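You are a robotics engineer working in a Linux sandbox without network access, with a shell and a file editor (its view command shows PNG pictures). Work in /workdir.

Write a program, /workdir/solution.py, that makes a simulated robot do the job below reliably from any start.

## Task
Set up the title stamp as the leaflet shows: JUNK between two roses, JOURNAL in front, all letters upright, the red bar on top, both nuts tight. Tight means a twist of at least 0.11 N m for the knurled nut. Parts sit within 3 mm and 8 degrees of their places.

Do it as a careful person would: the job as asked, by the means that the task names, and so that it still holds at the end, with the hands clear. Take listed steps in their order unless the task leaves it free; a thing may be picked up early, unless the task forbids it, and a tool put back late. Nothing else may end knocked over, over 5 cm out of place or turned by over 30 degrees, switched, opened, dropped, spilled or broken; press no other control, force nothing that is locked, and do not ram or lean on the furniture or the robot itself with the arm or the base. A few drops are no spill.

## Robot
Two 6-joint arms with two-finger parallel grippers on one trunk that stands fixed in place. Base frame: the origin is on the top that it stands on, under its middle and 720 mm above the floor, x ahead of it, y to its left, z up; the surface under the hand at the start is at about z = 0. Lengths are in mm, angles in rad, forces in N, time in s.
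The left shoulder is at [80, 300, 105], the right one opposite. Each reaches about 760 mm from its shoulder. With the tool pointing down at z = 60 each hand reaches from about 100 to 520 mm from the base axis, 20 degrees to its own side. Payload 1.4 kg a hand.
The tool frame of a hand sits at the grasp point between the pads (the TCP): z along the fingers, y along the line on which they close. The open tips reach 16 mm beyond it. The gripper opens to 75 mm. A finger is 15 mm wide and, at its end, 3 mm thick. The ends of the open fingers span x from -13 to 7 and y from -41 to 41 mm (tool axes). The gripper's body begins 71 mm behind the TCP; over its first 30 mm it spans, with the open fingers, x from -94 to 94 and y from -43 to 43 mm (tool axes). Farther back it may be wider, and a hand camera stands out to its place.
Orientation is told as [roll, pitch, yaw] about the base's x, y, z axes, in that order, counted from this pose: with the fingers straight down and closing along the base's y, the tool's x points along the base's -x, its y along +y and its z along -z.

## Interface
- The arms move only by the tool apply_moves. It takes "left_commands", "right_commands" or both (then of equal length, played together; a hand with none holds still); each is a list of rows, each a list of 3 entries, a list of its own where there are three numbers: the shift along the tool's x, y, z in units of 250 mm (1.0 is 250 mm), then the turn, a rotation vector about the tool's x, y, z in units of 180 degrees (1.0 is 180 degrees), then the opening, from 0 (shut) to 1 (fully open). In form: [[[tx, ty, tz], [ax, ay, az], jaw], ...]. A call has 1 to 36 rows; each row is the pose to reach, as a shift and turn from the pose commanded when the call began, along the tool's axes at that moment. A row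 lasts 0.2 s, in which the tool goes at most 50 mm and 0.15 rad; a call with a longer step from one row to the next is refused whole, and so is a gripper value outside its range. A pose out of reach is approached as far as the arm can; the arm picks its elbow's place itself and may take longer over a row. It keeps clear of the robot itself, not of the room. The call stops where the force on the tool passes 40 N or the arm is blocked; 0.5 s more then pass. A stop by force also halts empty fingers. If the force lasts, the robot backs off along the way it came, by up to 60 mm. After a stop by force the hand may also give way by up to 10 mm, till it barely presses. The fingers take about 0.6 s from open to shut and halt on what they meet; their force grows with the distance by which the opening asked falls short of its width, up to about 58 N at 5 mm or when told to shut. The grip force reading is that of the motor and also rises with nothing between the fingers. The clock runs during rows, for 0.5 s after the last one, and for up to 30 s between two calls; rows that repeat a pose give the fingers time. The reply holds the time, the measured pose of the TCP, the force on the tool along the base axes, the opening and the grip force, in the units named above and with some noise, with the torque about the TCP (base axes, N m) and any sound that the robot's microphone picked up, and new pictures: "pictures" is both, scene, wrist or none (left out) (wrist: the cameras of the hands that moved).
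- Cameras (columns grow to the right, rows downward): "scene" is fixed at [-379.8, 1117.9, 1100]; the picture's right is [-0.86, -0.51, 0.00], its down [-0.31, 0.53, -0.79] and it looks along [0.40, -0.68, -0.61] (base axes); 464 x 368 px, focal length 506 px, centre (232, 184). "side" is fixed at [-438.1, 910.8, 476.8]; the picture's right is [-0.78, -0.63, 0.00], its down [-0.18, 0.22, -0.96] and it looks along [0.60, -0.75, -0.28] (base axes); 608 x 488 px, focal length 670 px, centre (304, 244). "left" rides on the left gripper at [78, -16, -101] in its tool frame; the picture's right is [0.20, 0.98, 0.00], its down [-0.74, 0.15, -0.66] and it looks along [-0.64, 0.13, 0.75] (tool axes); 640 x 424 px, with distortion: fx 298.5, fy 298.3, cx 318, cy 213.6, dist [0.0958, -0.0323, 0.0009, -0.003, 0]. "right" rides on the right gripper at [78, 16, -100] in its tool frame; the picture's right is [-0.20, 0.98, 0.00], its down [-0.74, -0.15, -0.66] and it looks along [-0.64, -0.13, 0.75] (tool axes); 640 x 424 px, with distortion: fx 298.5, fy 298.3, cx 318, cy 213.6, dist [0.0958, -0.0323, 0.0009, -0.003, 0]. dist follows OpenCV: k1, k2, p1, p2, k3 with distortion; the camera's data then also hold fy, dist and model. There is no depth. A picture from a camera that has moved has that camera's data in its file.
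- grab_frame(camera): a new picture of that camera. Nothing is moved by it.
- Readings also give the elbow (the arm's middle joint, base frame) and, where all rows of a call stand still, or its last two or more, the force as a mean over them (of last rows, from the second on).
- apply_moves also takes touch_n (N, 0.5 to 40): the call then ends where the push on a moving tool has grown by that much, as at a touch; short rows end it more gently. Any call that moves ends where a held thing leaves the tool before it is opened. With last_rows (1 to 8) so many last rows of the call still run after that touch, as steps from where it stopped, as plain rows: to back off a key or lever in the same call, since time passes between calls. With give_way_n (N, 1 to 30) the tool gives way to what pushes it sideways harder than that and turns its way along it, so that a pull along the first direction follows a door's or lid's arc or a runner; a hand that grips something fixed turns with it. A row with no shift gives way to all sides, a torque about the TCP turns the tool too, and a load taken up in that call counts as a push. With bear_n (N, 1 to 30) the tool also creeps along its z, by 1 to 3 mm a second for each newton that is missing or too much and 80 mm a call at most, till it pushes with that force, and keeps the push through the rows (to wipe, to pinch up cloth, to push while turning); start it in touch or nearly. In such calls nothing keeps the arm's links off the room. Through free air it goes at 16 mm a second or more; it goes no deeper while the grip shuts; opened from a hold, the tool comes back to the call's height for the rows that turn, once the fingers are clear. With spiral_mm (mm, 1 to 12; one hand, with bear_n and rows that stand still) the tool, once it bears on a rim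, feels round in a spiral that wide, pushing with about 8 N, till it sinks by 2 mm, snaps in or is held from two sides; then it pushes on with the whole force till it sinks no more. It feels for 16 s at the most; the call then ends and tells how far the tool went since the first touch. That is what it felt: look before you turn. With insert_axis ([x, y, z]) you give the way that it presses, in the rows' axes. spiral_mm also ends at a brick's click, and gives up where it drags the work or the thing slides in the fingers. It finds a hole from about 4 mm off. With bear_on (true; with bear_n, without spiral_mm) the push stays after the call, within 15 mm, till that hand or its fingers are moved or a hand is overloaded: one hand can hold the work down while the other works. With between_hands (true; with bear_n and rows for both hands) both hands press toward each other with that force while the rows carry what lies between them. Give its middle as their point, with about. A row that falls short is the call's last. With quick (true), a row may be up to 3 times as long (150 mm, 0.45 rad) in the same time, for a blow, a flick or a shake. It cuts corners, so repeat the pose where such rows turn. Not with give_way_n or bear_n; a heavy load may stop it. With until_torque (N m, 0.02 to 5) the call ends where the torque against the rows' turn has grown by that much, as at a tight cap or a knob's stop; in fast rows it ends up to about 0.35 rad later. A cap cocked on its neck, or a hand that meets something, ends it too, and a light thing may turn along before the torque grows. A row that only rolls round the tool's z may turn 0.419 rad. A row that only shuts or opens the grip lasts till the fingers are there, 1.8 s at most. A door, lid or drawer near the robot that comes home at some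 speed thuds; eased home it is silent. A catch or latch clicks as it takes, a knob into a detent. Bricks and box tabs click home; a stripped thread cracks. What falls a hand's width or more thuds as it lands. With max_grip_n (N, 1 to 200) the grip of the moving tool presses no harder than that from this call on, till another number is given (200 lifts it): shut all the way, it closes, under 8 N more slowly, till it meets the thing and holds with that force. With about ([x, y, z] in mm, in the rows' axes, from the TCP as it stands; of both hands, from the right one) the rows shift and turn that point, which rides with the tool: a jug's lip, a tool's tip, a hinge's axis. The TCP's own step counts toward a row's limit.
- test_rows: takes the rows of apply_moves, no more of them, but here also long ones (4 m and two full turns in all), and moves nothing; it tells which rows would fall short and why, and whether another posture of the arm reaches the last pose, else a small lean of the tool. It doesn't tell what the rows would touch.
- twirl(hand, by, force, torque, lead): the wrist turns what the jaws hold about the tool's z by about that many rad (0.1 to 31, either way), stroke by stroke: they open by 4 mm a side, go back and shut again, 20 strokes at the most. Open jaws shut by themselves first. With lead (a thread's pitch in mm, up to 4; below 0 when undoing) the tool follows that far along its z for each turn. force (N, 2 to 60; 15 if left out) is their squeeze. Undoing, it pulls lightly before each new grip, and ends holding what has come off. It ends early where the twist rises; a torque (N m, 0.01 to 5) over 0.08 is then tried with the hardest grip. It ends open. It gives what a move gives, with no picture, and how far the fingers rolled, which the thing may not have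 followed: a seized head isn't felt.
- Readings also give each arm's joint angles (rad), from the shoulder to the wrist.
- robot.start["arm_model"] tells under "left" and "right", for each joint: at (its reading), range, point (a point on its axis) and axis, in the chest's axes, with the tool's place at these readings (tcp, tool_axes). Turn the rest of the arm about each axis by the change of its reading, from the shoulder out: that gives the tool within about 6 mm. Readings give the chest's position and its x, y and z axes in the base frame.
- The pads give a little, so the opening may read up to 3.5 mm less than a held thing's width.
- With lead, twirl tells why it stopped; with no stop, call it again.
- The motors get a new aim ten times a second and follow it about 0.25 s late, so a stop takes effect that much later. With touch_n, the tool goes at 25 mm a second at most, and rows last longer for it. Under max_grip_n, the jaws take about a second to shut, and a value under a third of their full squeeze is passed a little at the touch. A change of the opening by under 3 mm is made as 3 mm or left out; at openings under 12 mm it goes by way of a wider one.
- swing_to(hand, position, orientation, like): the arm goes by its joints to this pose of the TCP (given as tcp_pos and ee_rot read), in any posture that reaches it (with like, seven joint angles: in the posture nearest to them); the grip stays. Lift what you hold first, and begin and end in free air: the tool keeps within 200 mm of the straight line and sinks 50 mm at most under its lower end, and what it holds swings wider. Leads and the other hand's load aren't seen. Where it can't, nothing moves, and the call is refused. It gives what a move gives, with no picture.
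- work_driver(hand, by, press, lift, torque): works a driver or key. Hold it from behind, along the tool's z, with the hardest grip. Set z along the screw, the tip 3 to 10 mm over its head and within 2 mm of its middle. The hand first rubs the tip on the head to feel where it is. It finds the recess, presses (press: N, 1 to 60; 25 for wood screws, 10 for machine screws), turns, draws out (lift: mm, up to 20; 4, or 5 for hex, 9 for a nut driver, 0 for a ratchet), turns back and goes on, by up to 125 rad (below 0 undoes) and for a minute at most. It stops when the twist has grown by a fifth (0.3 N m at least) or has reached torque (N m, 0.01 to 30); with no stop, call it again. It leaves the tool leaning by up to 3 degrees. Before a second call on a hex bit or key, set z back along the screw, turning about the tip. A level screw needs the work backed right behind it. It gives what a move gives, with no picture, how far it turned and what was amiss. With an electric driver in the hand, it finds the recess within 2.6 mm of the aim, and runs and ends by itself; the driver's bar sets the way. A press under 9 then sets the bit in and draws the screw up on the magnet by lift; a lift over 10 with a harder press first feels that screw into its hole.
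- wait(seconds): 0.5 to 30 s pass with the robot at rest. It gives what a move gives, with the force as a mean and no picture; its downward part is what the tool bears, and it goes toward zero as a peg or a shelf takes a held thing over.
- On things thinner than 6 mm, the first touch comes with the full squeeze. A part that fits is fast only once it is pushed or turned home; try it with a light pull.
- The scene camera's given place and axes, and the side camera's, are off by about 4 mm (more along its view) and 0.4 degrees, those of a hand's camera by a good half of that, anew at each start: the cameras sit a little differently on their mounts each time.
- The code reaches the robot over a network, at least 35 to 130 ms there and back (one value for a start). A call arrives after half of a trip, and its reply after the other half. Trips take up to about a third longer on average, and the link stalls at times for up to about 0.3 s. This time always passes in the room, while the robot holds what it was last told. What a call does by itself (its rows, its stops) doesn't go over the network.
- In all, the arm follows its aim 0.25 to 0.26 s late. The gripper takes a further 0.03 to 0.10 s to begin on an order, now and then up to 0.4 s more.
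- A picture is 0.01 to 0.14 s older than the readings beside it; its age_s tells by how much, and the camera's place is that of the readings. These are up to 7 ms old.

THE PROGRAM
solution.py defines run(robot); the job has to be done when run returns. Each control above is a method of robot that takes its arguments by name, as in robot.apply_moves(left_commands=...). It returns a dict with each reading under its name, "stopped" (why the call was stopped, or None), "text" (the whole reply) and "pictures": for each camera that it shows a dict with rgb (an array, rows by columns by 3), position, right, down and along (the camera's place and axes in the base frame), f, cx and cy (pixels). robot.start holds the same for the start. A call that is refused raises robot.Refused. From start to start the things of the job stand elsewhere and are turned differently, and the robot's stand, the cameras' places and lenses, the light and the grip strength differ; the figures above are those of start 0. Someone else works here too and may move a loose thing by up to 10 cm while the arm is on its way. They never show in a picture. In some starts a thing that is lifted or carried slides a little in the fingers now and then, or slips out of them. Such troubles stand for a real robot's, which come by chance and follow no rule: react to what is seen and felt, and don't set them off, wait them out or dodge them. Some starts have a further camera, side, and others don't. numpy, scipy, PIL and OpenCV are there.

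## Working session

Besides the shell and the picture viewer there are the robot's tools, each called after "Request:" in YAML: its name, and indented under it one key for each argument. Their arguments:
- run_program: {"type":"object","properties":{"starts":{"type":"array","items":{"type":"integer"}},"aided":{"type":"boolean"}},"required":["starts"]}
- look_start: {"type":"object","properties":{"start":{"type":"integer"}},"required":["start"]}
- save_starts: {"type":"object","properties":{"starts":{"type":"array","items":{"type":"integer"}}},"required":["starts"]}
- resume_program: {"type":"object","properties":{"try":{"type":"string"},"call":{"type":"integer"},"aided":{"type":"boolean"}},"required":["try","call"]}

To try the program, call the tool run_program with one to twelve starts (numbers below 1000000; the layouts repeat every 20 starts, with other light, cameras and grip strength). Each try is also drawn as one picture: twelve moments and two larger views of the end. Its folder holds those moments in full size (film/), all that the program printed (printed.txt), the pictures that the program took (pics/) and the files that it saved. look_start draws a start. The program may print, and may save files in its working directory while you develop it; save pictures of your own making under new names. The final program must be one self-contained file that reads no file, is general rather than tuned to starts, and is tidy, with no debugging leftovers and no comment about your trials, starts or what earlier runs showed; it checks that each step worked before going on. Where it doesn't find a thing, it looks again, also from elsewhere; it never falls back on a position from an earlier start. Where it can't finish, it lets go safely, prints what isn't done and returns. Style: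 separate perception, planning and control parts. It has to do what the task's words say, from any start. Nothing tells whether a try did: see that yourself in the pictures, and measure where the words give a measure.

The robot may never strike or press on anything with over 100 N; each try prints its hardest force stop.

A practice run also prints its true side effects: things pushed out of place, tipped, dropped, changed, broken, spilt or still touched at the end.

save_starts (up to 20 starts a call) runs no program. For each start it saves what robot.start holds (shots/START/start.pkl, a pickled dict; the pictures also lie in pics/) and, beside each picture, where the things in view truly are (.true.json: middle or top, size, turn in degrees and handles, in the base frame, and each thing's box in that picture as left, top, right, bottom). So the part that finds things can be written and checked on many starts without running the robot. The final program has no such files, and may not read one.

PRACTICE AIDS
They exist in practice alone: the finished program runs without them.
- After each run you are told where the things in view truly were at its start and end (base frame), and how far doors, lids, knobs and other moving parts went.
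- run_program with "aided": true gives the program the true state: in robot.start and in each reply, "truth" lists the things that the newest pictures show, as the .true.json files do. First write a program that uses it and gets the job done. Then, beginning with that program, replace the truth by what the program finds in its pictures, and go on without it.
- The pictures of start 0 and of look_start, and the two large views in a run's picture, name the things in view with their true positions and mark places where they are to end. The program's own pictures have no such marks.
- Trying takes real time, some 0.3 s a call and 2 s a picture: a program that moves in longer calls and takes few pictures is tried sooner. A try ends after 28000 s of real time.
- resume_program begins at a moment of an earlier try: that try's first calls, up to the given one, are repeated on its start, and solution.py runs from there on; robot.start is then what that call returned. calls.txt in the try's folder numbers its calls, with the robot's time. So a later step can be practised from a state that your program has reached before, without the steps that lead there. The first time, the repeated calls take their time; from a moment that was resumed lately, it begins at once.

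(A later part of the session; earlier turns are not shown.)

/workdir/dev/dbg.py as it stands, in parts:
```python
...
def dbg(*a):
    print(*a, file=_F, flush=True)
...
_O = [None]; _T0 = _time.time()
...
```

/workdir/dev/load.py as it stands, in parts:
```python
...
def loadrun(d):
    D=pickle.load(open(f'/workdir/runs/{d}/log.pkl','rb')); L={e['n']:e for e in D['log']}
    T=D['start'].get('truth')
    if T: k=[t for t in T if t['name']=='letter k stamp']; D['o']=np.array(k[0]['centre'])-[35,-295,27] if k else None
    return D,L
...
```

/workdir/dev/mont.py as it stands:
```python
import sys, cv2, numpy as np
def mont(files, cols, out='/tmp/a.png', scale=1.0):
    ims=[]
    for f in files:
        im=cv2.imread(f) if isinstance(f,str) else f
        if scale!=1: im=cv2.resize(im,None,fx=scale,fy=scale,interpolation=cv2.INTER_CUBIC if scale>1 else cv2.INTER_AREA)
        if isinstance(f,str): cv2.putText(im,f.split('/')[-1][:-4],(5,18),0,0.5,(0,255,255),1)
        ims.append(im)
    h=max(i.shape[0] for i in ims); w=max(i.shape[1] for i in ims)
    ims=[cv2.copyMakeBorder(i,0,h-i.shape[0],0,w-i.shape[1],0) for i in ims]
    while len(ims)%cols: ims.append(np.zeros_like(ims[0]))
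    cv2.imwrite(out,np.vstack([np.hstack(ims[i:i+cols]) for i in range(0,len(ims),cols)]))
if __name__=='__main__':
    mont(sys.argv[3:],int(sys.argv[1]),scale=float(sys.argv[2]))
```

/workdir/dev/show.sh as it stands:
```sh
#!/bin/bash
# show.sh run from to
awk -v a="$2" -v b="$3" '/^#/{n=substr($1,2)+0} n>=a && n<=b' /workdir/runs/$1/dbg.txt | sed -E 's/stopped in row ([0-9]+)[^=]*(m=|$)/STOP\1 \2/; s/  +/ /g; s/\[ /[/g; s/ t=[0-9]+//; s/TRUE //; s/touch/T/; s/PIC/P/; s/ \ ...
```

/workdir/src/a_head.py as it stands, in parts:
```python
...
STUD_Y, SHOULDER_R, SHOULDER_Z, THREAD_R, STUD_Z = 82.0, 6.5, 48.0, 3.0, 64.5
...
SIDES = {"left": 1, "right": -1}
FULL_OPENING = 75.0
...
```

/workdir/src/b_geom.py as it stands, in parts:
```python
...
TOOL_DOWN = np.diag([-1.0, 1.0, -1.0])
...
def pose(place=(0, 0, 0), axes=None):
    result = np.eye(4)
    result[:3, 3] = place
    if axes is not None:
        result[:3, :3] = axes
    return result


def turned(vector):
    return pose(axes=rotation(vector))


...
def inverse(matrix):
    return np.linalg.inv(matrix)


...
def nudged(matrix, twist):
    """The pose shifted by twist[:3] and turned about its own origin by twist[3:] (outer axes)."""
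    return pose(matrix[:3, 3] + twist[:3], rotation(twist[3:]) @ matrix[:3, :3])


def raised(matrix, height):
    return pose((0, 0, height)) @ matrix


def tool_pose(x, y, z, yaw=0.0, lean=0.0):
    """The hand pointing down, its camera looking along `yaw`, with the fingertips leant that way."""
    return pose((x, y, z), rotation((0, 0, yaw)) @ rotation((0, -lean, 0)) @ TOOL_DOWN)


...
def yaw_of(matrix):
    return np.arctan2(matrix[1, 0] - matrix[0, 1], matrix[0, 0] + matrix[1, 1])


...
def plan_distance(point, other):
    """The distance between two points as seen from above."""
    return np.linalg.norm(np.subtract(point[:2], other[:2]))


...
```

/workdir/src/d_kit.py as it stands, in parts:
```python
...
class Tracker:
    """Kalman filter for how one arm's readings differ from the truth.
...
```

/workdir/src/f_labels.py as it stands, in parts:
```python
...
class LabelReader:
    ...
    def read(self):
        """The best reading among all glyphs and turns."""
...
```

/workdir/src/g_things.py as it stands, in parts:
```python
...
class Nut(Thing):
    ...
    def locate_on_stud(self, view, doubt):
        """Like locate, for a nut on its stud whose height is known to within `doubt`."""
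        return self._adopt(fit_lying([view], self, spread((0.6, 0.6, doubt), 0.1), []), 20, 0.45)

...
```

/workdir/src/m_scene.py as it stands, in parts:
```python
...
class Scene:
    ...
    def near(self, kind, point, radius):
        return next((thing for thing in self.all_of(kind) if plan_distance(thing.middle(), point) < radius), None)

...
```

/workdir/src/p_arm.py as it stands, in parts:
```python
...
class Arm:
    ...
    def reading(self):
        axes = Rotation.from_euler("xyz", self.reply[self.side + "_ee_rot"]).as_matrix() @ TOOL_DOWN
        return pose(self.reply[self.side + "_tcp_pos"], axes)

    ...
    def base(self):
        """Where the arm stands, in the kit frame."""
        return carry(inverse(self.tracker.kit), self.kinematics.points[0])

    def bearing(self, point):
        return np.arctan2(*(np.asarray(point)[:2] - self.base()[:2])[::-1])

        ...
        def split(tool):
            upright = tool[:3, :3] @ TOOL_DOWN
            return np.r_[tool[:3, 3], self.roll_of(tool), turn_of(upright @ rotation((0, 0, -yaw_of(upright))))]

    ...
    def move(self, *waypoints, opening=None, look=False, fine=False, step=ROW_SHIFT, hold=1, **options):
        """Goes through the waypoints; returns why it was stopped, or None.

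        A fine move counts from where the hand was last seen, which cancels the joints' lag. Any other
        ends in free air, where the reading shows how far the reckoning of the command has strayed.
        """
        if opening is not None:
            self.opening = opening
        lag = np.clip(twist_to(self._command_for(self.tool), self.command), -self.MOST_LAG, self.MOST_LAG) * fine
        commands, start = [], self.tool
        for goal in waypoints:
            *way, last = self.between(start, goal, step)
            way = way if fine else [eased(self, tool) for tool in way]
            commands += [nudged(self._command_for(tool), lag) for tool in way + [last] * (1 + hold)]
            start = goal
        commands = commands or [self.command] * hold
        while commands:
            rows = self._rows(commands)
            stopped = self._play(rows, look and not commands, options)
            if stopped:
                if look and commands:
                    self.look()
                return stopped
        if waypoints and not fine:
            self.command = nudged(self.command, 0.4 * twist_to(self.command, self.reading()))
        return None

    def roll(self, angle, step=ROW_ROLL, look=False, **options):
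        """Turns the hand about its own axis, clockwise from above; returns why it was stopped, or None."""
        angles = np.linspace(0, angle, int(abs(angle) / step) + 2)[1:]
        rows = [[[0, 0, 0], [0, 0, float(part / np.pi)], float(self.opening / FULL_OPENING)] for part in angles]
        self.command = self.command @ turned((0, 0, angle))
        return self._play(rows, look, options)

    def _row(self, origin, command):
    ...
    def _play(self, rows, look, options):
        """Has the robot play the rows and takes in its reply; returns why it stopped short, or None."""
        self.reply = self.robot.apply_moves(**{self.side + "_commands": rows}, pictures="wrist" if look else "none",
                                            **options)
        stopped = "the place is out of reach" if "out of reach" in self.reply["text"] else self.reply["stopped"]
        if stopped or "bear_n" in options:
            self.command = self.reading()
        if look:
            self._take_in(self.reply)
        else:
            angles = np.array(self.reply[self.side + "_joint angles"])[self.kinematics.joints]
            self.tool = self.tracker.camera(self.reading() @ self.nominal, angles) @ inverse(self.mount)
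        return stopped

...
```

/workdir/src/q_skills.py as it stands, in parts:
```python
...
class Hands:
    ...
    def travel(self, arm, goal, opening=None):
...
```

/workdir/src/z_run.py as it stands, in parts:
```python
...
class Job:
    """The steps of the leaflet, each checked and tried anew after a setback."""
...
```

```bash
cd /workdir && cat > /tmp/v3.py <<'EOF'
import sys,os
exec(open('/workdir/dev/load.py').read())
for d in sorted(sum((glob.glob(f'/workdir/runs/{p}_*') for p in sys.argv[1:]),[])):
    d=os.path.basename(d)
    try: D,L=loadrun(d)
    except Exception as x: continue
    for side in SIDES:
        S=[e for e in L.values() if e.get('side')==side and ('until_torque' in e['kw'] or ('bear_n' in e['kw'] and 'spiral_mm' not in e['kw']))]
        if not S: continue
        wob=[]
        for e in S:
            p=L[e['n']-1]
            if e['r']['stopped']: continue
            o=lambda e:(e['tool'][:2,3]-np.array(e['r'][side+'_tcp_pos'][:2]))
            wob.append(np.linalg.norm(o(e)-o(p))/2)
        b=[e for e in S if 'bear_n' in e['kw']][:2]
        jump=sum((e['command'][:3,3]-L[e['n']-1]['command'][:3,3] for e in b),np.zeros(3))
        after=[L[n] for n in range(b[-1]['n']+12,b[-1]['n']+30) if n in L and 'touch_n' in L[n]['kw']] if b else []
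        lag=np.mean([e['command'][:3,3]-e['r'][side+'_tcp_pos'] for e in after],0) if after else None
        print(d,side[0],'strokes',len(S),'wobble %.1f'%np.median(wob),'jump',np.round(jump,1),'lag after',None if lag is None else np.round(lag,1),'calls',S[-1]['n']-S[0]['n'])
    del D,L
EOF
OMP_NUM_THREADS=1 python3 /tmp/v3.py 022 021 020 | cut -c1-160
```

```text
020_start10 l strokes 14 wobble 0.9 jump [ 1.2  2.  -5.3] lag after [2.5 2.3 1.1] calls 62
020_start10 r strokes 14 wobble 1.1 jump [ 2.4  1.1 -2.1] lag after [1.2 3.1 0.9] calls 60
020_start12 l strokes 14 wobble 0.1 jump [-1.2  0.2 -2.9] lag after [ 0.3 -0.   1.4] calls 65
020_start12 r strokes 14 wobble 2.2 jump [-2.1  3.  -1.3] lag after [-0.8  2.4 -0. ] calls 61
020_start13 r strokes 31 wobble 3.0 jump [ 4.8  6.9 -8.1] lag after [1.1 6.1 0.5] calls 188
020_start14 l strokes 15 wobble 2.4 jump [ 0.6  3.  -9.5] lag after [1.6 2.4 1.1] calls 67
020_start14 r strokes 14 wobble 2.8 jump [-4.   1.9 -3.5] lag after [-2.5  2.   1.4] calls 58
020_start15 l strokes 14 wobble 1.3 jump [ 0.3  4.5 -4.9] lag after [1.1 1.8 0.6] calls 60
020_start15 r strokes 14 wobble 0.7 jump [ 2.3  1.  -1.6] lag after [3.8 0.2 1.1] calls 61
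020_start17 l strokes 14 wobble 3.7 jump [ 3.2  2.6 -5.2] lag after [4.2 2.6 0.9] calls 64
020_start18 l strokes 14 wobble 1.4 jump [  3.3   1.3 -11.4] lag after [3.6 0.6 0.9] calls 60
020_start18 r strokes 14 wobble 1.5 jump [ 1.4  3.  -3.3] lag after [1.5 3.9 1.3] calls 60
020_start3 l strokes 14 wobble 2.8 jump [  3.3   3.7 -10.7] lag after [3.6 2.6 0.7] calls 74
020_start3 r strokes 16 wobble 3.9 jump [ 3.3  4.2 -0.5] lag after [1.6 5.9 1.5] calls 113
020_start6 r strokes 28 wobble 2.2 jump [-3.  -1.7 -6.5] lag after [-2.2 -0.6  1. ] calls 161
020_start7 l strokes 14 wobble 0.8 jump [-1.1  0.8 -7.3] lag after [0.2 0.7 1.3] calls 64
020_start7 r strokes 13 wobble 1.2 jump [ -0.5   3.4 -10.2] lag after None calls 57
020_start9 l strokes 14 wobble 1.1 jump [ 1.9  0.7 -6.5] lag after [ 1.1 -0.3  0.8] calls 71
020_start9 r strokes 14 wobble 0.7 jump [ 1.8  2.4 -3.9] lag after [0.7 2.2 1.7] calls 61
021_start19 l strokes 14 wobble 2.5 jump [-1.7 -0.5 -4.5] lag after [-1.4  0.3  3.7] calls 61
021_start19 r strokes 15 wobble 2.8 jump [-0.6  6.8 -5.7] lag after [-0.6  7.1  1.9] calls 81
021_start22 l strokes 14 wobble 1.7 jump [  0.4  -2.1 -10.7] lag after [ 0.7 -0.7  2.9] calls 64
021_start24 l strokes 14 wobble 0.5 jump [ 0.1 -0.1 -5.2] lag after [ 0.2 -0.5  2.9] calls 58
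021_start24 r strokes 14 wobble 2.0 jump [-0.7 -1.1 -3.2] lag after [ 0.3 -0.7  2.6] calls 58Traceback (most recent call last):
  File "/tmp/v3.py", line 8, in <module>
    S=[e for e in L.values() if e.get('side')==side and ('until_torque' in e['kw'] or ('bear_n' in e['kw'] and 'spiral_mm' not in e['kw']))]
                                                                           ~^^^^^^
KeyError: 'kw'
```

```bash
cd /workdir && for r in 020_start13 020_start6; do awk '/^#/{n=$1} /^(SETBACK|Traceback|== knurled)/{print n,$0}' runs/$r/dbg.txt | tail -8 | cut -c1-130; echo; done; sed -i "s/e.get('side')==side and/e.get('side')==side and 'kw' in e and/" /tmp/v3.py; OMP_NUM_THREADS=1 python3 /tmp/v3.py 022 | cut -c1-160; ls -la runs/022_start51/ | head; df -h /workdir | tail -1
```

```text
#251 == knurled nut left [105.2 155.9  17. ] -> [-0.1 82.  70.5] tilt 0>0 slant 0>0 w24+14 cost 2.6 holder [-0.1 -0.  -0. ] wall 4
#358 == knurled nut right [ 105.3 -155.6   17. ] -> [ -0.5 -82.   70.5] tilt 0>0 slant 0>0 w24+14 cost 1.1 holder [-0.3 -0.  -0.2]

#298 == knurled nut right [ 105.3 -155.7   17. ] -> [-0.1 82.  70.5] tilt 0>0 slant 0>0 w24+14 cost 1.5 holder [-0.1 -0.   0. ] wa
#388 == knurled nut right [ 85. 139.  17.] -> [  0.  -82.   70.5] tilt 0>0 slant 0>0 w24+14 cost 2.3 holder [-0.2 -0.   0.1] wall 

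022_start40 l strokes 14 wobble 2.1 jump [ 0.4  0.7 -2.7] lag after [1.4 2.5 1.7] calls 57
022_start40 r strokes 15 wobble 2.8 jump [-1.5  3.5  0.7] lag after [-1.8  3.7  1. ] calls 77
022_start41 l strokes 14 wobble 1.4 jump [ 2.3  0.5 -4. ] lag after [4.  1.6 0.1] calls 64
022_start41 r strokes 14 wobble 3.5 jump [ -4.5  -3.  -11.8] lag after [-5.2 -3.1  1.2] calls 82
022_start42 l strokes 14 wobble 2.3 jump [  0.   -1.3 -10.4] lag after [ 0.1 -1.3  2.3] calls 60
022_start42 r strokes 14 wobble 2.5 jump [-1.2  1.9 -1.1] lag after [-0.8  3.1  1. ] calls 59
022_start44 l strokes 14 wobble 1.7 jump [-0.3  0.6 -3.6] lag after [-0.1 -1.   2.5] calls 59
022_start44 r strokes 14 wobble 2.5 jump [ 4.3 -4.9 -2.6] lag after [ 4.1 -4.8  1.1] calls 64
022_start45 l strokes 14 wobble 2.2 jump [3.3 2.2 3. ] lag after [3.8 2.1 1.5] calls 57
022_start45 r strokes 14 wobble 1.2 jump [-2.2  0.8 -5.9] lag after [-2.   2.1  0.7] calls 69
022_start46 r strokes 27 wobble 1.1 jump [-3.3 -0.4 -6.8] lag after [-1.9  0.6  0.5] calls 167
022_start47 l strokes 14 wobble 0.5 jump [-1.5 -0.5 -6.9] lag after [-0.3  0.   0.8] calls 59
022_start47 r strokes 14 wobble 1.4 jump [-0.4  0.3 -7.8] lag after [0.  0.9 1.4] calls 60
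022_start48 l strokes 14 wobble 1.1 jump [-0.5  2.8 -6.6] lag after [0.6 2.6 1.2] calls 58
022_start48 r strokes 20 wobble 1.4 jump [-1.3  6.4 -3.5] lag after [-1.3  7.2  1.3] calls 93
022_start49 l strokes 14 wobble 0.1 jump [ 1.3  2.7 -3.7] lag after [0.8 1.5 1.6] calls 63
022_start49 r strokes 14 wobble 2.1 jump [ 1.5  2.  -3.2] lag after [2.6 2.4 2. ] calls 63
022_start50 l strokes 15 wobble 0.6 jump [ 3.2  3.2 -3.7] lag after [3.5 2.4 1.9] calls 65
022_start50 r strokes 14 wobble 2.2 jump [ 1.3  1.9 -1.6] lag after [1.7 1.9 1.9] calls 57
022_start51 l strokes 15 wobble 4.8 jump [ 1.4  9.6 -5.3] lag after [-0.2  9.1  2. ] calls 110
022_start51 r strokes 31 wobble 5.5 jump [-13.6  -2.3  -1.9] lag after [-11.1  -0.8   3.3] calls 242
total 193656
drwxr-xr-x  4 agent agent      4096 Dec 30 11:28 .
drwxr-xr-x 92 agent agent      4096 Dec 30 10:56 ..
-rw-r--r--  1 agent agent     17187 Jan  1  1970 calls.txt
-rw-r--r--  1 agent agent     74138 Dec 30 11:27 dbg.txt
drwxr-xr-x  2 agent agent      4096 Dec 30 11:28 film
-rw-r--r--  1 agent agent   1523562 Jan  1  1970 film.png
-rw-r--r--  1 agent agent 196503763 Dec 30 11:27 log.pkl
drwxr-xr-x  2 agent agent     36864 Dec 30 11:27 pics
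-rw-r--r--  1 agent agent        27 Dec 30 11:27 printed.txt
/dev/vda        252G   22G   60G  27% /
```

```bash
cd /workdir && cp -r src /tmp/src_bak6 && python3 - <<'EOF'
p='src/p_arm.py'; s=open(p).read()
s=s.replace('''        """Turns the hand about its own axis, clockwise from above; returns why it was stopped, or None."""
        angles = np.linspace(0, angle, int(abs(angle) / step) + 2)[1:]
        rows = [[[0, 0, 0], [0, 0, float(part / np.pi)], float(self.opening / FULL_OPENING)] for part in angles]
        self.command = self.command @ turned((0, 0, angle))
        return self._play(rows, look, options)
''','''        """Turns the hand about its true grasp point, clockwise from above; returns why it was stopped, or None."""
        angles = np.linspace(0, angle, int(abs(angle) / step) + 2)[1:]
        rows = [[[0, 0, 0], [0, 0, float(part / np.pi)], float(self.opening / FULL_OPENING)] for part in angles]
        pivot = (self.nominal @ nudged(np.eye(4), self.tracker.state[Tracker.MOUNT]) @ inverse(self.mount))[:3, 3]
        self.command = self.command @ pose(pivot) @ turned((0, 0, angle)) @ pose(-pivot)
        return self._play(rows, look, dict(options, about=pivot.tolist()))
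''')
s=s.replace('''        if stopped or "bear_n" in options:
            self.command = self.reading()
''','''        if stopped:
            self.command = self.reading()
        elif "bear_n" in options:       # the command has crept along the tool's z
            self.command = self.command @ pose((0, 0, (inverse(self.command) @ self.reading())[2, 3]))
''')
open(p,'w').write(s)
EOF
grep -n "spiral_mm\|spira" runs/02*/dbg.txt | head -8 | cut -c1-260
cat > exp/nuts.py <<'EOF'
exec(open('/workdir/src/z_run.py').read())
Job.set_stamps = lambda self: []
EOF
dev/build.sh exp/nuts.py; cat dev/build.sh
```

```text
runs/020_start15/dbg.txt:295:#330 t=487 l bear_ spira PIC [-1.1 84.1 79. ] y=-61 [-0.3 -0.5] F=[2.1, -3.2, 7.8] w=21.6  {'the left tool went since the first touch': [0.6, -0.8, -5.2]}  m=[-0.1 82.1 59.1] TRUE d=[ 0.2 -0.2  0.4] tilt 0 vs 1
runs/021_start26/dbg.txt:400:#389 t=825 r bear_ spira PIC [-1.4 80.  82.6] y=60 [-0.6 -0.3] F=[-0.3, -2.3, 2.5] w=22.9  {'the right tool went since the first touch': [0.1, -0.1, 0.0]}  m=[-1.1 80.2 64.1] TRUE d=[ 0.1 -0.2  0.4] tilt 2 vs 1
runs/021_start26/dbg.txt:416:#405 t=861 r bear_ spira PIC [-0.1 82.1 76.4] y=60 [ 0.3 -0.5] F=[1.3, 3.0, 6.4] w=22.9  {'the right tool went since the first touch': [0.0, -0.2, -1.1]}  m=[ 0.1 82.5 57.9] TRUE d=[-0.1 -0.5  1.6] tilt 0 vs 0
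runs/021_start31/dbg.txt:949:#971 t=3140 l bear_ spira PIC [-1.5 83.3 81.2] y=-61 [ 0.6 -0.4] F=[3.0, -2.7, 7.1] w=21.7  {'the left tool went since the first touch': [-0.3, 0.1, 0.0]}  m=[-0.9 82.5 63.5] TRUE d=[-0.1  0.5  1. ] tilt 1 vs 1
runs/021_start31/dbg.txt:964:#986 t=3174 l bear_ spira PIC [-1.1 84.3 81.1] y=-60 [ 0.6 -0.3] F=[1.7, -1.8, 8.1] w=21.7  {'the left tool went since the first touch': [0.0, 0.4, 0.0]}  m=[-0.5 83.6 63.4] TRUE d=[-0.4  0.4  1.1] tilt 1 vs 1
runs/021_start31/dbg.txt:980:#1002 t=3210 l bear_ spira PIC [-2.9 86.4 81. ] y=-59 [-0.1 -0.4] F=[-1.3, 2.3, 0.6] w=21.7  {'the left tool went since the first touch': [0.8, 0.6, 0.0]}  m=[-2.5 85.6 63.3] TRUE d=[-0.5  0.4  1.2] tilt 0 vs 0
runs/021_start31/dbg.txt:1145:#1166 t=3476 r bear_ spira PIC [ -1.9 -82.5  82.8] y=31 [0.3 1. ] F=[-2.2, 0.2, 3.0] w=23.0  {'the right tool went since the first touch': [-0.1, 0.4, 0.1]}  m=[ -3.1 -83.1  64.1] TRUE d=[-0.   0.   0.4] tilt 1 vs 1
runs/021_start32/dbg.txt:540:#676 t=1203 l bear_ spira PIC [-0.4 80.5 82.4] y=-61 [1.3 3.8] F=[1.9, -4.6, 5.9] w=21.3  {'the left tool went since the first touch': [-0.5, -0.2, 0.0]}  m=[-0.9 82.4 62.7] TRUE d=[-0.9  0.6  1.8] tilt 3 vs 1
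2295 solution.py
#!/bin/bash
# usage: build.sh [final] [extra file]
cd /workdir
if [ "$1" = final ]; then cat src/[a-z]_*.py > solution.py; else cat src/[a-y]_*.py ${1:-src/z_run.py} dev/dbg.py > solution.py; fi
python3 -c "import ast;ast.parse(open('solution.py').read())" && wc -l solution.py
```

Request:
run_program:
  starts: [51,48,41,44]
  aided: true

```text
start 51: the program ran to its end; ended at 337 s after 199 calls; force stops 0; side effects: none; picture: runs/023_start51/film.png
truly, at the start (base frame, mm): rose stamp middle [310.0, 275.0, 27.0], turned -90.0 degrees; letter j stamp middle [250.0, 275.0, 27.0], turned -90.0 degrees; letter u stamp middle [250.0, -315.0, 27.0], turned 0.0 degrees; letter n stamp middle [250.0, 175.0, 27.0], turned 0.0 degrees; letter k stamp middle [310.0, -315.0, 27.0], turned -90.0 degrees; rose stamp middle [250.0, -215.0, 27.0], turned -180.0 degrees; letter j stamp middle [250.0, -265.0, 27.0], turned -90.0 degrees; letter o stamp middle [250.0, 225.0, 27.0], turned -90.0 degrees; letter u stamp middle [310.0, 125.0, 27.0], turned -180.0 degrees; letter r stamp middle [310.0, -165.0, 27.0], turned -90.0 degrees; letter n stamp middle [310.0, 225.0, 27.0], turned 0.0 degrees; letter a stamp middle [250.0, 125.0, 27.0], turned -90.0 degrees; letter l stamp middle [310.0, -215.0, 27.0], turned -90.0 degrees; pressure bar middle [385.0, -20.0, 31.0], turned -90.0 degrees; knurled nut middle [390.0, 125.0, 12.0], turned -1.0 degrees; knurled nut middle [380.0, -176.0, 12.0], turned -90.0 degrees
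truly, at the end (base frame, mm): rose stamp middle [310.0, 275.0, 27.0], turned -90.0 degrees; letter j stamp middle [250.0, 275.0, 27.0], turned -90.0 degrees; letter u stamp middle [250.0, -315.0, 27.0], turned 0.0 degrees; letter n stamp middle [250.0, 175.0, 27.0], turned 0.0 degrees; letter k stamp middle [310.0, -315.0, 27.0], turned -90.0 degrees; rose stamp middle [250.0, -215.0, 27.0], turned 180.0 degrees; letter j stamp middle [250.0, -265.0, 27.0], turned -90.0 degrees; letter o stamp middle [250.0, 225.0, 27.0], turned -90.0 degrees; letter u stamp middle [310.0, 125.0, 27.0], turned 180.0 degrees; letter r stamp middle [310.0, -165.0, 27.0], turned -90.0 degrees; letter n stamp middle [310.0, 225.0, 27.0], turned 0.0 degrees; letter a stamp middle [250.0, 125.0, 27.0], turned -90.0 degrees; letter l stamp middle [310.0, -215.0, 27.0], turned -90.0 degrees; pressure bar middle [275.0, -20.0, 65.0], turned -90.0 degrees; knurled nut middle [276.0, 62.0, 59.0], turned 23.0 degrees; knurled nut middle [275.0, -102.0, 59.0], turned -80.0 degrees
The title stamp is set up.

start 48: the program ran to its end; ended at 392 s after 216 calls; force stops 0; side effects: none; picture: runs/023_start48/film.png
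truly, at the start (base frame, mm): rose stamp middle [310.0, 325.0, 27.0], turned -90.0 degrees; letter j stamp middle [271.0, 345.0, 27.0], turned -48.0 degrees; letter u stamp middle [250.0, -265.0, 27.0], turned 0.0 degrees; letter n stamp middle [250.0, 225.0, 27.0], turned 0.0 degrees; letter k stamp middle [310.0, -265.0, 27.0], turned -90.0 degrees; rose stamp middle [250.0, -165.0, 27.0], turned -180.0 degrees; letter j stamp middle [250.0, -215.0, 27.0], turned -90.0 degrees; letter o stamp middle [250.0, 275.0, 27.0], turned -90.0 degrees; letter u stamp middle [310.0, 175.0, 27.0], turned -180.0 degrees; letter r stamp middle [310.0, -115.0, 27.0], turned -90.0 degrees; letter n stamp middle [310.0, 275.0, 27.0], turned 0.0 degrees; letter a stamp middle [250.0, 175.0, 27.0], turned -90.0 degrees; letter l stamp middle [310.0, -165.0, 27.0], turned -90.0 degrees; pressure bar middle [386.0, 58.0, 31.0], turned -95.0 degrees; knurled nut middle [380.0, 186.0, 12.0], turned -90.0 degrees; knurled nut middle [366.0, -118.0, 12.0], turned 110.0 degrees
truly, at the end (base frame, mm): rose stamp middle [310.0, 325.0, 27.0], turned -90.0 degrees; letter j stamp middle [271.0, 344.0, 27.0], turned -48.0 degrees; letter u stamp middle [250.0, -265.0, 27.0], turned 0.0 degrees; letter n stamp middle [250.0, 225.0, 27.0], turned 0.0 degrees; letter k stamp middle [310.0, -265.0, 27.0], turned -90.0 degrees; rose stamp middle [250.0, -165.0, 27.0], turned -180.0 degrees; letter j stamp middle [250.0, -215.0, 27.0], turned -90.0 degrees; letter o stamp middle [250.0, 275.0, 27.0], turned -90.0 degrees; letter u stamp middle [310.0, 175.0, 27.0], turned -180.0 degrees; letter r stamp middle [310.0, -115.0, 27.0], turned -90.0 degrees; letter n stamp middle [310.0, 275.0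, 27.0], turned 0.0 degrees; letter a stamp middle [250.0, 175.0, 27.0], turned -90.0 degrees; letter l stamp middle [310.0, -165.0, 27.0], turned -90.0 degrees; pressure bar middle [274.0, 28.0, 65.0], turned -90.0 degrees; knurled nut middle [276.0, 111.0, 59.0], turned -31.0 degrees; knurled nut middle [274.0, -53.0, 59.0], turned 132.0 degrees
The title stamp is set up.

start 41: the program ran to its end; ended at 349 s after 203 calls; force stops 0; side effects: none; picture: runs/023_start41/film.png
truly, at the start (base frame, mm): rose stamp middle [310.0, 325.0, 27.0], turned -90.0 degrees; letter j stamp middle [250.0, 325.0, 27.0], turned -90.0 degrees; letter u stamp middle [250.0, -265.0, 27.0], turned 0.0 degrees; letter n stamp middle [250.0, 225.0, 27.0], turned 0.0 degrees; letter k stamp middle [310.0, -265.0, 27.0], turned -90.0 degrees; rose stamp middle [250.0, -165.0, 27.0], turned -180.0 degrees; letter j stamp middle [250.0, -215.0, 27.0], turned -90.0 degrees; letter o stamp middle [250.0, 275.0, 27.0], turned -90.0 degrees; letter u stamp middle [310.0, 175.0, 27.0], turned -180.0 degrees; letter r stamp middle [310.0, -115.0, 27.0], turned -90.0 degrees; letter n stamp middle [310.0, 275.0, 27.0], turned 0.0 degrees; letter l stamp middle [310.0, -165.0, 27.0], turned -90.0 degrees; pressure bar middle [385.0, 30.0, 31.0], turned -90.0 degrees; knurled nut middle [380.0, 186.0, 12.0], turned -90.0 degrees; knurled nut middle [380.0, -126.0, 12.0], turned -90.0 degrees; letter e stamp middle [310.0, 225.0, 27.0], turned -90.0 degrees
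truly, at the end (base frame, mm): rose stamp middle [310.0, 325.0, 27.0], turned -90.0 degrees; letter j stamp middle [250.0, 325.0, 27.0], turned -90.0 degrees; letter u stamp middle [250.0, -265.0, 27.0], turned 0.0 degrees; letter n stamp middle [250.0, 225.0, 27.0], turned 0.0 degrees; letter k stamp middle [310.0, -265.0, 27.0], turned -90.0 degrees; rose stamp middle [250.0, -165.0, 27.0], turned 180.0 degrees; letter j stamp middle [250.0, -215.0, 27.0], turned -90.0 degrees; letter o stamp middle [250.0, 275.0, 27.0], turned -90.0 degrees; letter u stamp middle [310.0, 175.0, 27.0], turned 180.0 degrees; letter r stamp middle [310.0, -115.0, 27.0], turned -90.0 degrees; letter n stamp middle [310.0, 275.0, 27.0], turned 0.0 degrees; letter a stamp middle [250.0, 175.0, 27.0], turned -90.0 degrees; letter l stamp middle [310.0, -165.0, 27.0], turned -90.0 degrees; pressure bar middle [273.0, 31.0, 65.0], turned -90.0 degrees; knurled nut middle [274.0, 112.0, 59.0], turned -127.0 degrees; knurled nut middle [274.0, -52.0, 59.0], turned -35.0 degrees
The title stamp is set up.

start 44: the program ran to its end; ended at 324 s after 190 calls; force stops 0; side effects: none; picture: runs/023_start44/film.png
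truly, at the start (base frame, mm): rose stamp middle [310.0, 275.0, 27.0], turned -90.0 degrees; letter j stamp middle [250.0, 275.0, 27.0], turned -90.0 degrees; letter u stamp middle [250.0, -315.0, 27.0], turned 0.0 degrees; letter n stamp middle [250.0, 175.0, 27.0], turned 0.0 degrees; letter k stamp middle [310.0, -315.0, 27.0], turned -90.0 degrees; rose stamp middle [250.0, -215.0, 27.0], turned -180.0 degrees; letter j stamp middle [250.0, -265.0, 27.0], turned -90.0 degrees; letter o stamp middle [250.0, 225.0, 27.0], turned -90.0 degrees; letter u stamp middle [310.0, 125.0, 27.0], turned -180.0 degrees; letter r stamp middle [310.0, -165.0, 27.0], turned -90.0 degrees; letter n stamp middle [310.0, 225.0, 27.0], turned 0.0 degrees; letter a stamp middle [250.0, 125.0, 27.0], turned -90.0 degrees; letter l stamp middle [310.0, -215.0, 27.0], turned -90.0 degrees; pressure bar middle [385.0, -20.0, 31.0], turned -90.0 degrees; knurled nut middle [383.0, 122.0, 12.0], turned 96.0 degrees; knurled nut middle [380.0, -176.0, 12.0], turned -90.0 degrees
truly, at the end (base frame, mm): rose stamp middle [310.0, 275.0, 27.0], turned -90.0 degrees; letter j stamp middle [250.0, 275.0, 27.0], turned -90.0 degrees; letter u stamp middle [250.0, -315.0, 27.0], turned 0.0 degrees; letter n stamp middle [250.0, 175.0, 27.0], turned 0.0 degrees; letter k stamp middle [310.0, -315.0, 27.0], turned -90.0 degrees; rose stamp middle [250.0, -215.0, 27.0], turned 180.0 degrees; letter j stamp middle [250.0, -265.0, 27.0], turned -90.0 degrees; letter o stamp middle [250.0, 225.0, 27.0], turned -90.0 degrees; letter u stamp middle [310.0, 125.0, 27.0], turned 180.0 degrees; letter r stamp middle [310.0, -165.0, 27.0], turned -90.0 degrees; letter n stamp middle [310.0, 225.0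, 27.0], turned 0.0 degrees; letter a stamp middle [250.0, 125.0, 27.0], turned -90.0 degrees; letter l stamp middle [310.0, -215.0, 27.0], turned -90.0 degrees; pressure bar middle [276.0, -19.0, 65.0], turned -90.0 degrees; knurled nut middle [276.0, 62.0, 59.0], turned 73.0 degrees; knurled nut middle [276.0, -102.0, 59.0], turned -37.0 degrees
The title stamp is set up.
```

```bash
cd /workdir && OMP_NUM_THREADS=1 python3 /tmp/v3.py 023 | cut -c1-160; for r in runs/023_*; do echo $r; awk '/^#/{n=$1} /^(SETBACK|Traceback|NOTE)/{print n,$0}' $r/dbg.txt | cut -c1-130; done; dev/show.sh 023_start51 140 200 200 | cut -c1-130
```

```text
023_start41 l strokes 14 wobble 2.0 jump [-0.7  3.8 -1.7] lag after [-0.2 -0.4  0.7] calls 58
023_start41 r strokes 14 wobble 3.7 jump [-8.   1.  -9.9] lag after [ 0.6 -0.   0.7] calls 57
023_start44 l strokes 14 wobble 1.4 jump [ 1.3 -1.6 -5.1] lag after [ 1.4 -0.5  2.6] calls 59
023_start44 r strokes 14 wobble 2.2 jump [-2.7 -3.  -2. ] lag after [-0.9  0.3  2.1] calls 62
023_start48 l strokes 14 wobble 1.3 jump [-2.2 -1.9 -6.1] lag after [-0.1  0.1  1.6] calls 60
023_start48 r strokes 14 wobble 1.7 jump [-2.  -1.8 -2.8] lag after [-0.   0.5  1.1] calls 66
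023_start51 l strokes 14 wobble 5.2 jump [-3.3  5.7 -3.9] lag after [ 1.  -0.6  1.7] calls 57
023_start51 r strokes 15 wobble 5.6 jump [-8.1  2.5 -1.4] lag after [-0.  1.  1.] calls 64
runs/023_start41
runs/023_start44
runs/023_start48
#41 SETBACK the knurled nut slipped out
#46 NOTE found knurled nut at [106.3 153.7  11.5] tilt 0 missing 1>0 TRUE d=[-0.3  0.3  0.5] tilt 0 vs 0
runs/023_start51
#140 r until [1.1 -82.7 77.9] y=-46 [-1.8 -0.9] F=[1.1,-1.1,5.9] w=21.6 
#141 r [4.2 -78.6 77.8] y=-46 [-0.6 -0.7] F=[1.1,0.6,0.9] w=33.8 
#142 r P [0.1 -83.2 79.9] y=130 [-0.1 -0.1] F=[2.3,0.7,0.5] w=33.8 
#143 r T P [0.1 -83.4 78.8] y=131 [0. -0.1] F=[1.0,1.2,0.3] w=33.8 
#144 r [-1.5 -82.4 78.3] y=131 [0. 0.] F=[0.4,0.3,-1.1] w=22.8 
#145 r until [-0.4 -81.1 77.2] y=-46 [-1.6 -0.6] F=[1.8,-0.3,4.7] w=22.5 
#146 r [3.6 -78.8 76.9] y=-46 [-0.6 -0.5] F=[-0.5,-0.1,1.2] w=33.6 
#147 r P [0.3 -83.5 77.8] y=130 [-0.2 0.1] F=[1.8,2.0,0.5] w=33.6 
#148 r [-1.3 -82.4 78.] y=130 [-0.1 0.2] F=[0.1,-0.6,-0.3] w=23.5 
#149 r until [0.2 -81.8 76.6] y=-46 [-1.6 -0.5] F=[1.6,-0.2,4.7] w=23.5 
#150 r [3.3 -78.5 75.6] y=-47 [-0.6 -0.7] F=[1.0,1.0,1.2] w=34.5 
#151 r P [0.4 -83.4 78.] y=130 [0.2 -0.1] F=[1.7,2.5,1.3] w=34.5 
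#152 r [-1.2 -82.6 78.2] y=130 [0.1 0.1] F=[1.4,0.7,-0.2] w=23.0 
#153 r until [0.9 -82.6 76.8] y=-47 [-1.8 -0.8] F=[2.3,-0.3,5.4] w=21.6 
#154 r [4.5 -79. 75.7] y=-47 [-0.7 -0.9] F=[1.0,0.6,-0.7] w=33.8 
#155 r P [0.4 -83.2 78.2] y=130 [0.2 0.] F=[0.9,1.0,1.2] w=33.8 
#156 r [-1.2 -82.6 78.] y=130 [0.1 0.1] F=[0.2,0.9,0.2] w=22.8 
#157 r until [0.5 -81.5 77.] y=-47 [-1.9 -0.5] F=[0.3,-0.6,5.2] w=22.5 
#158 r [4.1 -78.4 76.4] y=-47 [-0.9 -0.8] F=[0.5,-0.6,0.5] w=33.8 
#159 r P [0.4 -83. 78.1] y=130 [-0. 0.1] F=[0.0,0.2,-2.2] w=33.6 
#160 r T P [0.5 -83.1 77.2] y=131 [0.1 0.1] F=[0.9,0.7,1.2] w=33.6 
#161 r [-1.1 -82.6 76.3] y=131 [0.1 0.2] F=[-1.6,-2.6,-0.5] w=23.5 
#162 r until [0.2 -81.8 74.9] y=-46 [-1.8 -0.6] F=[1.4,-0.1,2.9] w=23.5 
#163 r [3.5 -78.7 74.7] y=-46 [-0.8 -0.5] F=[-0.5,-1.2,1.3] w=34.5 
#164 r P [0.6 -82.7 77.3] y=130 [-0.1 0.1] F=[1.7,1.7,-0.6] w=34.5 
#165 r [-1.4 -82.4 76.3] y=130 [0.1 0.2] F=[-0.8,0.0,-0.8] w=23.0 
#166 r until [0.6 -81.4 75.1] y=-47 [-2. -0.5] F=[1.6,-1.1,4.3] w=23.0 
#167 r [4.3 -79. 73.5] y=-47 [-0.8 -0.8] F=[2.3,1.2,0.2] w=34.0 
#168 r P [0.5 -83.4 76.5] y=130 [0. 0.1] F=[2.4,3.5,1.8] w=34.0 
#169 r [-1.2 -82.8 76.5] y=130 [0.2 0.2] F=[0.7,-0.5,0.3] w=21.9 
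#170 r until [0.5 -81.3 75.8] y=-47 [-1.6 -0.4] F=[1.1,-0.3,3.8] w=21.9 
#171 r [4.3 -78.1 74.8] y=-47 [-0.4 -0.6] F=[1.5,0.2,0.2] w=33.8 
#172 r P [0.8 -82.8 76.4] y=130 [-0. -0.1] F=[1.9,2.6,0.1] w=33.8 
#173 r [-1.3 -82.5 76.3] y=130 [-0. 0.] F=[0.5,0.1,0.0] w=22.8 
#174 r until [0.1 -81.1 74.8] y=-46 [-1.8 -0.5] F=[2.2,-0.7,4.8] w=21.9 
#175 r [4.2 -78.5 74.8] y=-47 [-0.6 -0.4] F=[0.5,1.3,0.5] w=33.8 
#176 r P [0.9 -83.4 76.4] y=130 [0.1 -0.] F=[2.4,2.4,0.5] w=33.8 
#177 r T P [0.5 -83.2 76.] y=131 [-0.1 -0.1] F=[1.8,1.2,0.2] w=33.8 
#178 r T P [0.6 -83. 74.7] y=131 [-0.3 -0.1] F=[0.9,-0.1,1.2] w=33.8 
#179 r [-1.5 -82. 74.] y=131 [-0.1 0.2] F=[-1.0,-1.1,0.8] w=22.8 
#180 r until [0.4 -81.3 72.7] y=-46 [-1.9 -0.4] F=[1.2,0.4,3.4] w=22.3 
#181 r [4.2 -77.5 71.7] y=-46 [-0.5 -0.7] F=[1.3,0.2,0.2] w=34.0 
#182 r P [0.9 -82. 73.7] y=129 [0.1 0.] F=[1.0,-0.3,-0.3] w=34.0 
#183 r T P [0.6 -82.9 75.2] y=131 [-0.1 -0.] F=[-1.9,-1.9,-1.7] w=34.0 
#184 r [-1.9 -81.8 74.8] y=131 [-0.1 0.1] F=[0.7,0.3,-0.1] w=23.0 
#185 r until [-0. -81.1 72.7] y=-46 [-1.7 -0.3] F=[0.4,0.4,4.6] w=22.5 
#186 r [3.6 -78.1 72.4] y=-46 [-0.5 -0.6] F=[0.4,-0.2,0.8] w=33.6 
#187 r P [1.3 -83.5 74.7] y=129 [-0. 0.1] F=[1.3,2.7,0.7] w=33.6 
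#188 r [-1.4 -82.5 74.9] y=130 [-0.3 0.2] F=[0.4,-0.1,0.4] w=21.9 
#189 r until [-0.8 -82.8 74.7] y=123 [-0.2 0.2] F=[1.2,0.8,0.7] w=22.1 STOP2 
#190 r [-0.7 -82.8 74.7] y=123 [-0.2 0.3] F=[0.9,0.3,0.7] w=33.8 
#191 r P [2.4 -83.8 74.7] y=130 [0.1 0.2] F=[1.6,1.1,0.0] w=33.8 
#192 r T P [0.6 -83.9 74.2] y=131 [-0.1 0.2] F=[1.4,0.8,0.0] w=33.8 
#193 r [-1.5 -82.6 73.9] y=131 [-0.2 0.3] F=[2.8,-1.1,-0.2] w=22.3 
#194 r until [-1.9 -81.7 73.8] y=121 [0.1 0.4] F=[0.3,-0.5,-0.3] w=21.4 STOP11 
#195 r [-1.9 -81.7 73.8] y=121 [0.1 0.4] F=[-0.3,-0.4,0.0] w=34.5 
#196 r P [0.6 -83.6 73.8] y=130 [0.1 0.3] F=[1.7,1.5,-0.3] w=34.5 
#197 r P [1.1 -82.7 101.5] y=131 [-0.1 0.3] F=[0.5,-0.1,-1.6] w=34.5 
#198 r [-68.3 -308.3 139.1] y=-2 [-0.3 -0.1] F=[0.9,-0.4,-0.2] w=34.5 
#199 r [-68.4 -309.4 139.4] y=-3 [-0.2 -0.2] F=[-0.7,0.9,-1.0] w=34.5 
END wall 512 cpu 16
```

```bash
cd /workdir && cat /tmp/f5.py; cat > /tmp/v4.py <<'EOF'
import sys,os
exec(open('/workdir/dev/load.py').read())
D,L=loadrun(sys.argv[1])
for n,e in L.items():
    if 'until_torque' in e.get('kw',{}) and e['r']['stopped']:
        s=e['side']; print(n,e['kw']['until_torque'],e['r'][s+'_torque'],L[n-1]['r'][s+'_torque'],e['r'][s+'_grasp_force'],'|',e['r']['stopped'])
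print([t for t in L[max(L)-2]['r']['truth'] if 'nut' in t['name']])
EOF
OMP_NUM_THREADS=1 python3 /tmp/v4.py 023_start51 | cut -c1-600; OMP_NUM_THREADS=1 python3 /tmp/v4.py 023_start44 | cut -c1-300
```

```text
# the last strokes of each nut: true yaw of the nut, roll of the hand, torque
exec(open('/workdir/dev/load.py').read())
for d in sys.argv[1:]:
    D,L=loadrun(d); o=D['o']; N=sorted(L); last={}
    def nut(n,y):
        T=[t for t in L[n]['r'].get('truth') or [] if 'nut' in t['name'] and abs(t['centre'][1]-o[1]-y)<6]
        return (T[0]['yaw'],T[0]['centre'][2]) if T else None
    for n in N:
        e=L[n]
        if e['kw'].get('until_torque',0)>0.15:
            y=np.sign(e['tool'][1,3])*82; s=e['side']; out=[]
            ks=[k for k in N if k<=n and 'until_torque' in L[k]['kw']][-3:]
            for k in ks:
                pre=next(nut(j,y) for j in range(k,0,-1) if L[j].get('camera') is not None and nut(j,y)); post=next((nut(j,y) for j in range(k,N[-1]+1) if L[j].get('camera') is not None and nut(j,y)),(0,0))
                roll=np.degrees(wrapped(yaw_of(L[k-1]['tool']@pose(axes=TOOL_DOWN))-yaw_of(L[k]['tool']@pose(axes=TOOL_DOWN))+1.5)-1.5)
                out.append(f"hand {roll:.0f} nut {(pre[0]-post[0]+30)%360-30:.0f} T={L[k]['r'][s+'_torque'][2]:.2f}{'*' if L[k]['r']['stopped'] else ''}")
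            print(d[4:],s[0],' | '.join(out),'z',post[1],[v for q,v in e['r'].items() if 'sound' in q])
104 0.12 [0.04, -0.01, 0.0] [-0.03, -0.05, 0.02] 11.0 | stopped in row 3 (left hand): the torque grew by the amount asked; the commanded pose is now the measured one
109 0.22 [0.08, 0.02, 0.06] [-0.05, 0.0, 0.06] 26.9 | stopped in row 4 (left hand): the torque grew by the amount asked; the commanded pose is now the measured one
189 0.12 [-0.05, 0.1, -0.04] [0.0, -0.02, -0.05] 9.2 | stopped in row 2 (right hand): the torque grew by the amount asked; the commanded pose is now the measured one
194 0.22 [0.02, -0.01, 0.01] [-0.05, 0.05, -0.02] 26.5 | stopped in row 11 (right hand): the torque grew by the amount asked; the commanded pose is now the measured one
[{'name': 'knurled nut', 'centre': [276.0, 62.0, 59.0], 'size': [24.0, 24.0, 11.0], 'yaw': 23.0, 'tilt': 0, 'foot_top_z': [53.0, 64.0]}, {'name': 'knurled nut', 'centre': [275.0, -102.0, 59.0], 'size': [24.0, 24.0, 11.0], 'yaw': -80.0, 'tilt': 0, 'foot_top_z': [53.0, 64.0]}]
96 0.12 [0.04, 0.01, 0.02] [0.11, 0.08, -0.04] 14.3 | stopped in row 3 (left hand): the torque grew by the amount asked; the commanded pose is now the measured one
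101 0.22 [-0.01, 0.02, 0.02] [-0.05, 0.01, 0.06] 28.1 | stopped in row 4 (left hand): the torque grew by the amount asked; the commanded pose is now the measured one
181 0.12 [-0.07, 0.13, -0.04] [0.06, 0.02, 0.01] 15.0 | stopped in row 3 (right hand): the torque grew by the amount asked; the commanded pose is now the measured one
185 0.22 [-0.01, 0.02, 0.03] [-0.02, 0.0, 0.0] 25.3 | stopped in row 16 (right hand): the torque grew by the amount asked; the commanded pose is now the measured one
[{'name': 'knurled nut', 'centre': [276.0, 62.0, 59.0], 'size': [24.0, 24.0, 11.0], 'yaw': 73.0, 'tilt': 0, 'foot_top_z': [53.0, 64.0]}, {'name': 'knurled nut', 'centre': [276.0, -102.0, 59.0], 'size': [24.0, 24.0, 11.0], 'yaw': -37.0, 'tilt': 0, 'foot_top_z': [53.0, 64.0]}]
```

```bash
cd /workdir && cat > exp/twist.py <<'EOF'
exec(open('/workdir/src/z_run.py').read())
import os
Job.set_stamps = lambda self: []
REPLAY = (open('/workdir/exp/replay.txt').read().split()[0], int(open('/workdir/exp/replay.txt').read().split()[1]))
_do = Job.do
def do(self):
    out = _do(self); hands = self.hands
    for y in (-STUD_Y, STUD_Y):
        nut = self.scene.near(Nut, (0, y), 5)
        arm = min(hands.arms, key=lambda arm: plan_distance(arm.base(), (0, y)))
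        def tool_at(h):
            x, yy, z = nut.pose[:3, 3]
            return tool_pose(x, yy, z + 8 + h, arm.bearing((x, yy)) + 1.2)
        hands.travel(arm, tool_at(18), opening=34)
        for _ in range(3):
            nut.locate_on_stud(arm.view, 0.8); arm.move(tool_at(0), fine=True, look=True, touch_n=10)
        arm.move(opening=0, max_grip_n=200, look=True)
        for k in range(26):
            r = arm.reply; T = [t for t in r['truth'] if 'nut' in t['name'] and abs(t['centre'][1] - _O[0][1] - y) < 6]
            dbg(f"TW {arm.side} k={k} hand {np.degrees(yaw_of(arm.tool[:3,:3] @ TOOL_DOWN)):.1f} nut {T[0]['yaw'] if T else None} torque {r[arm.side + '_torque'][2]} grip {r[arm.side + '_grasp_force']} {[v for q, v in r.items() if 'sound' in q]}")
            a = 0.015 if k < 16 else 0.05
            rows = [[[0, 0, 0], [0, 0, a / np.pi], 0.0]] * 4
            arm.command = arm.command @ turned((0, 0, a)); arm._play(rows, True, {})
        arm.move(opening=34); arm.move(raised(arm.tool, 28), fine=True, look=True)
    return out
Job.do = do
EOF
echo "023_start44 188" > exp/replay.txt; tail -5 runs/023_start44/dbg.txt | cut -c1-120; dev/build.sh exp/twist.py
```

```text
#187 t=316 r PIC [  0.6 -82.9  72.3] y=134 [ 0.5 -0.6] F=[2.1, 2.3, 0.2] w=34.6   
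#188 t=318 r PIC [  0.7 -82.8  99.3] y=135 [ 0.2 -0.6] F=[0.4, 0.6, -0.6] w=34.6   
#189 t=323 r  [ -52.2 -316.7  138.8] y=1 [-0.2 -0.3] F=[-0.4, -0.2, -2.0] w=34.6   
#190 t=324 r  [ -52.3 -317.4  138.7] y=0 [-0.2 -0.4] F=[-1.4, 0.3, -0.3] w=34.6   
END wall 490 cpu 15
2319 solution.py
```

Request:
resume_program:
  try: "023_start44"
  call: 188
  aided: true

```text
start 44: the program ran to its end; ended at 432 s after 68 calls; force stops 0; side effects: none; picture: runs/024_start44/film.png
truly, at the start (base frame, mm): rose stamp middle [310.0, 275.0, 27.0], turned -90.0 degrees; letter j stamp middle [250.0, 275.0, 27.0], turned -90.0 degrees; letter u stamp middle [250.0, -315.0, 27.0], turned 0.0 degrees; letter n stamp middle [250.0, 175.0, 27.0], turned 0.0 degrees; letter k stamp middle [310.0, -315.0, 27.0], turned -90.0 degrees; rose stamp middle [250.0, -215.0, 27.0], turned -180.0 degrees; letter j stamp middle [250.0, -265.0, 27.0], turned -90.0 degrees; letter o stamp middle [250.0, 225.0, 27.0], turned -90.0 degrees; letter u stamp middle [310.0, 125.0, 27.0], turned -180.0 degrees; letter r stamp middle [310.0, -165.0, 27.0], turned -90.0 degrees; letter n stamp middle [310.0, 225.0, 27.0], turned 0.0 degrees; letter a stamp middle [250.0, 125.0, 27.0], turned -90.0 degrees; letter l stamp middle [310.0, -215.0, 27.0], turned -90.0 degrees; pressure bar middle [385.0, -20.0, 31.0], turned -90.0 degrees; knurled nut middle [383.0, 122.0, 12.0], turned 96.0 degrees; knurled nut middle [380.0, -176.0, 12.0], turned -90.0 degrees
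truly, at the end (base frame, mm): rose stamp middle [310.0, 275.0, 27.0], turned -90.0 degrees; letter j stamp middle [250.0, 275.0, 27.0], turned -90.0 degrees; letter u stamp middle [250.0, -315.0, 27.0], turned 0.0 degrees; letter n stamp middle [250.0, 175.0, 27.0], turned 0.0 degrees; letter k stamp middle [310.0, -315.0, 27.0], turned -90.0 degrees; rose stamp middle [250.0, -215.0, 27.0], turned 180.0 degrees; letter j stamp middle [250.0, -265.0, 27.0], turned -90.0 degrees; letter o stamp middle [250.0, 225.0, 27.0], turned -90.0 degrees; letter u stamp middle [310.0, 125.0, 27.0], turned 180.0 degrees; letter r stamp middle [310.0, -165.0, 27.0], turned -90.0 degrees; letter n stamp middle [310.0, 225.0, 27.0], turned 0.0 degrees; letter a stamp middle [250.0, 125.0, 27.0], turned -90.0 degrees; letter l stamp middle [310.0, -215.0, 27.0], turned -90.0 degrees; pressure bar middle [276.0, -19.0, 65.0], turned -91.0 degrees; knurled nut middle [276.0, 62.0, 59.0], turned 56.0 degrees; knurled nut middle [274.0, -102.0, 59.0], turned -51.0 degrees
The title stamp is set up.
```

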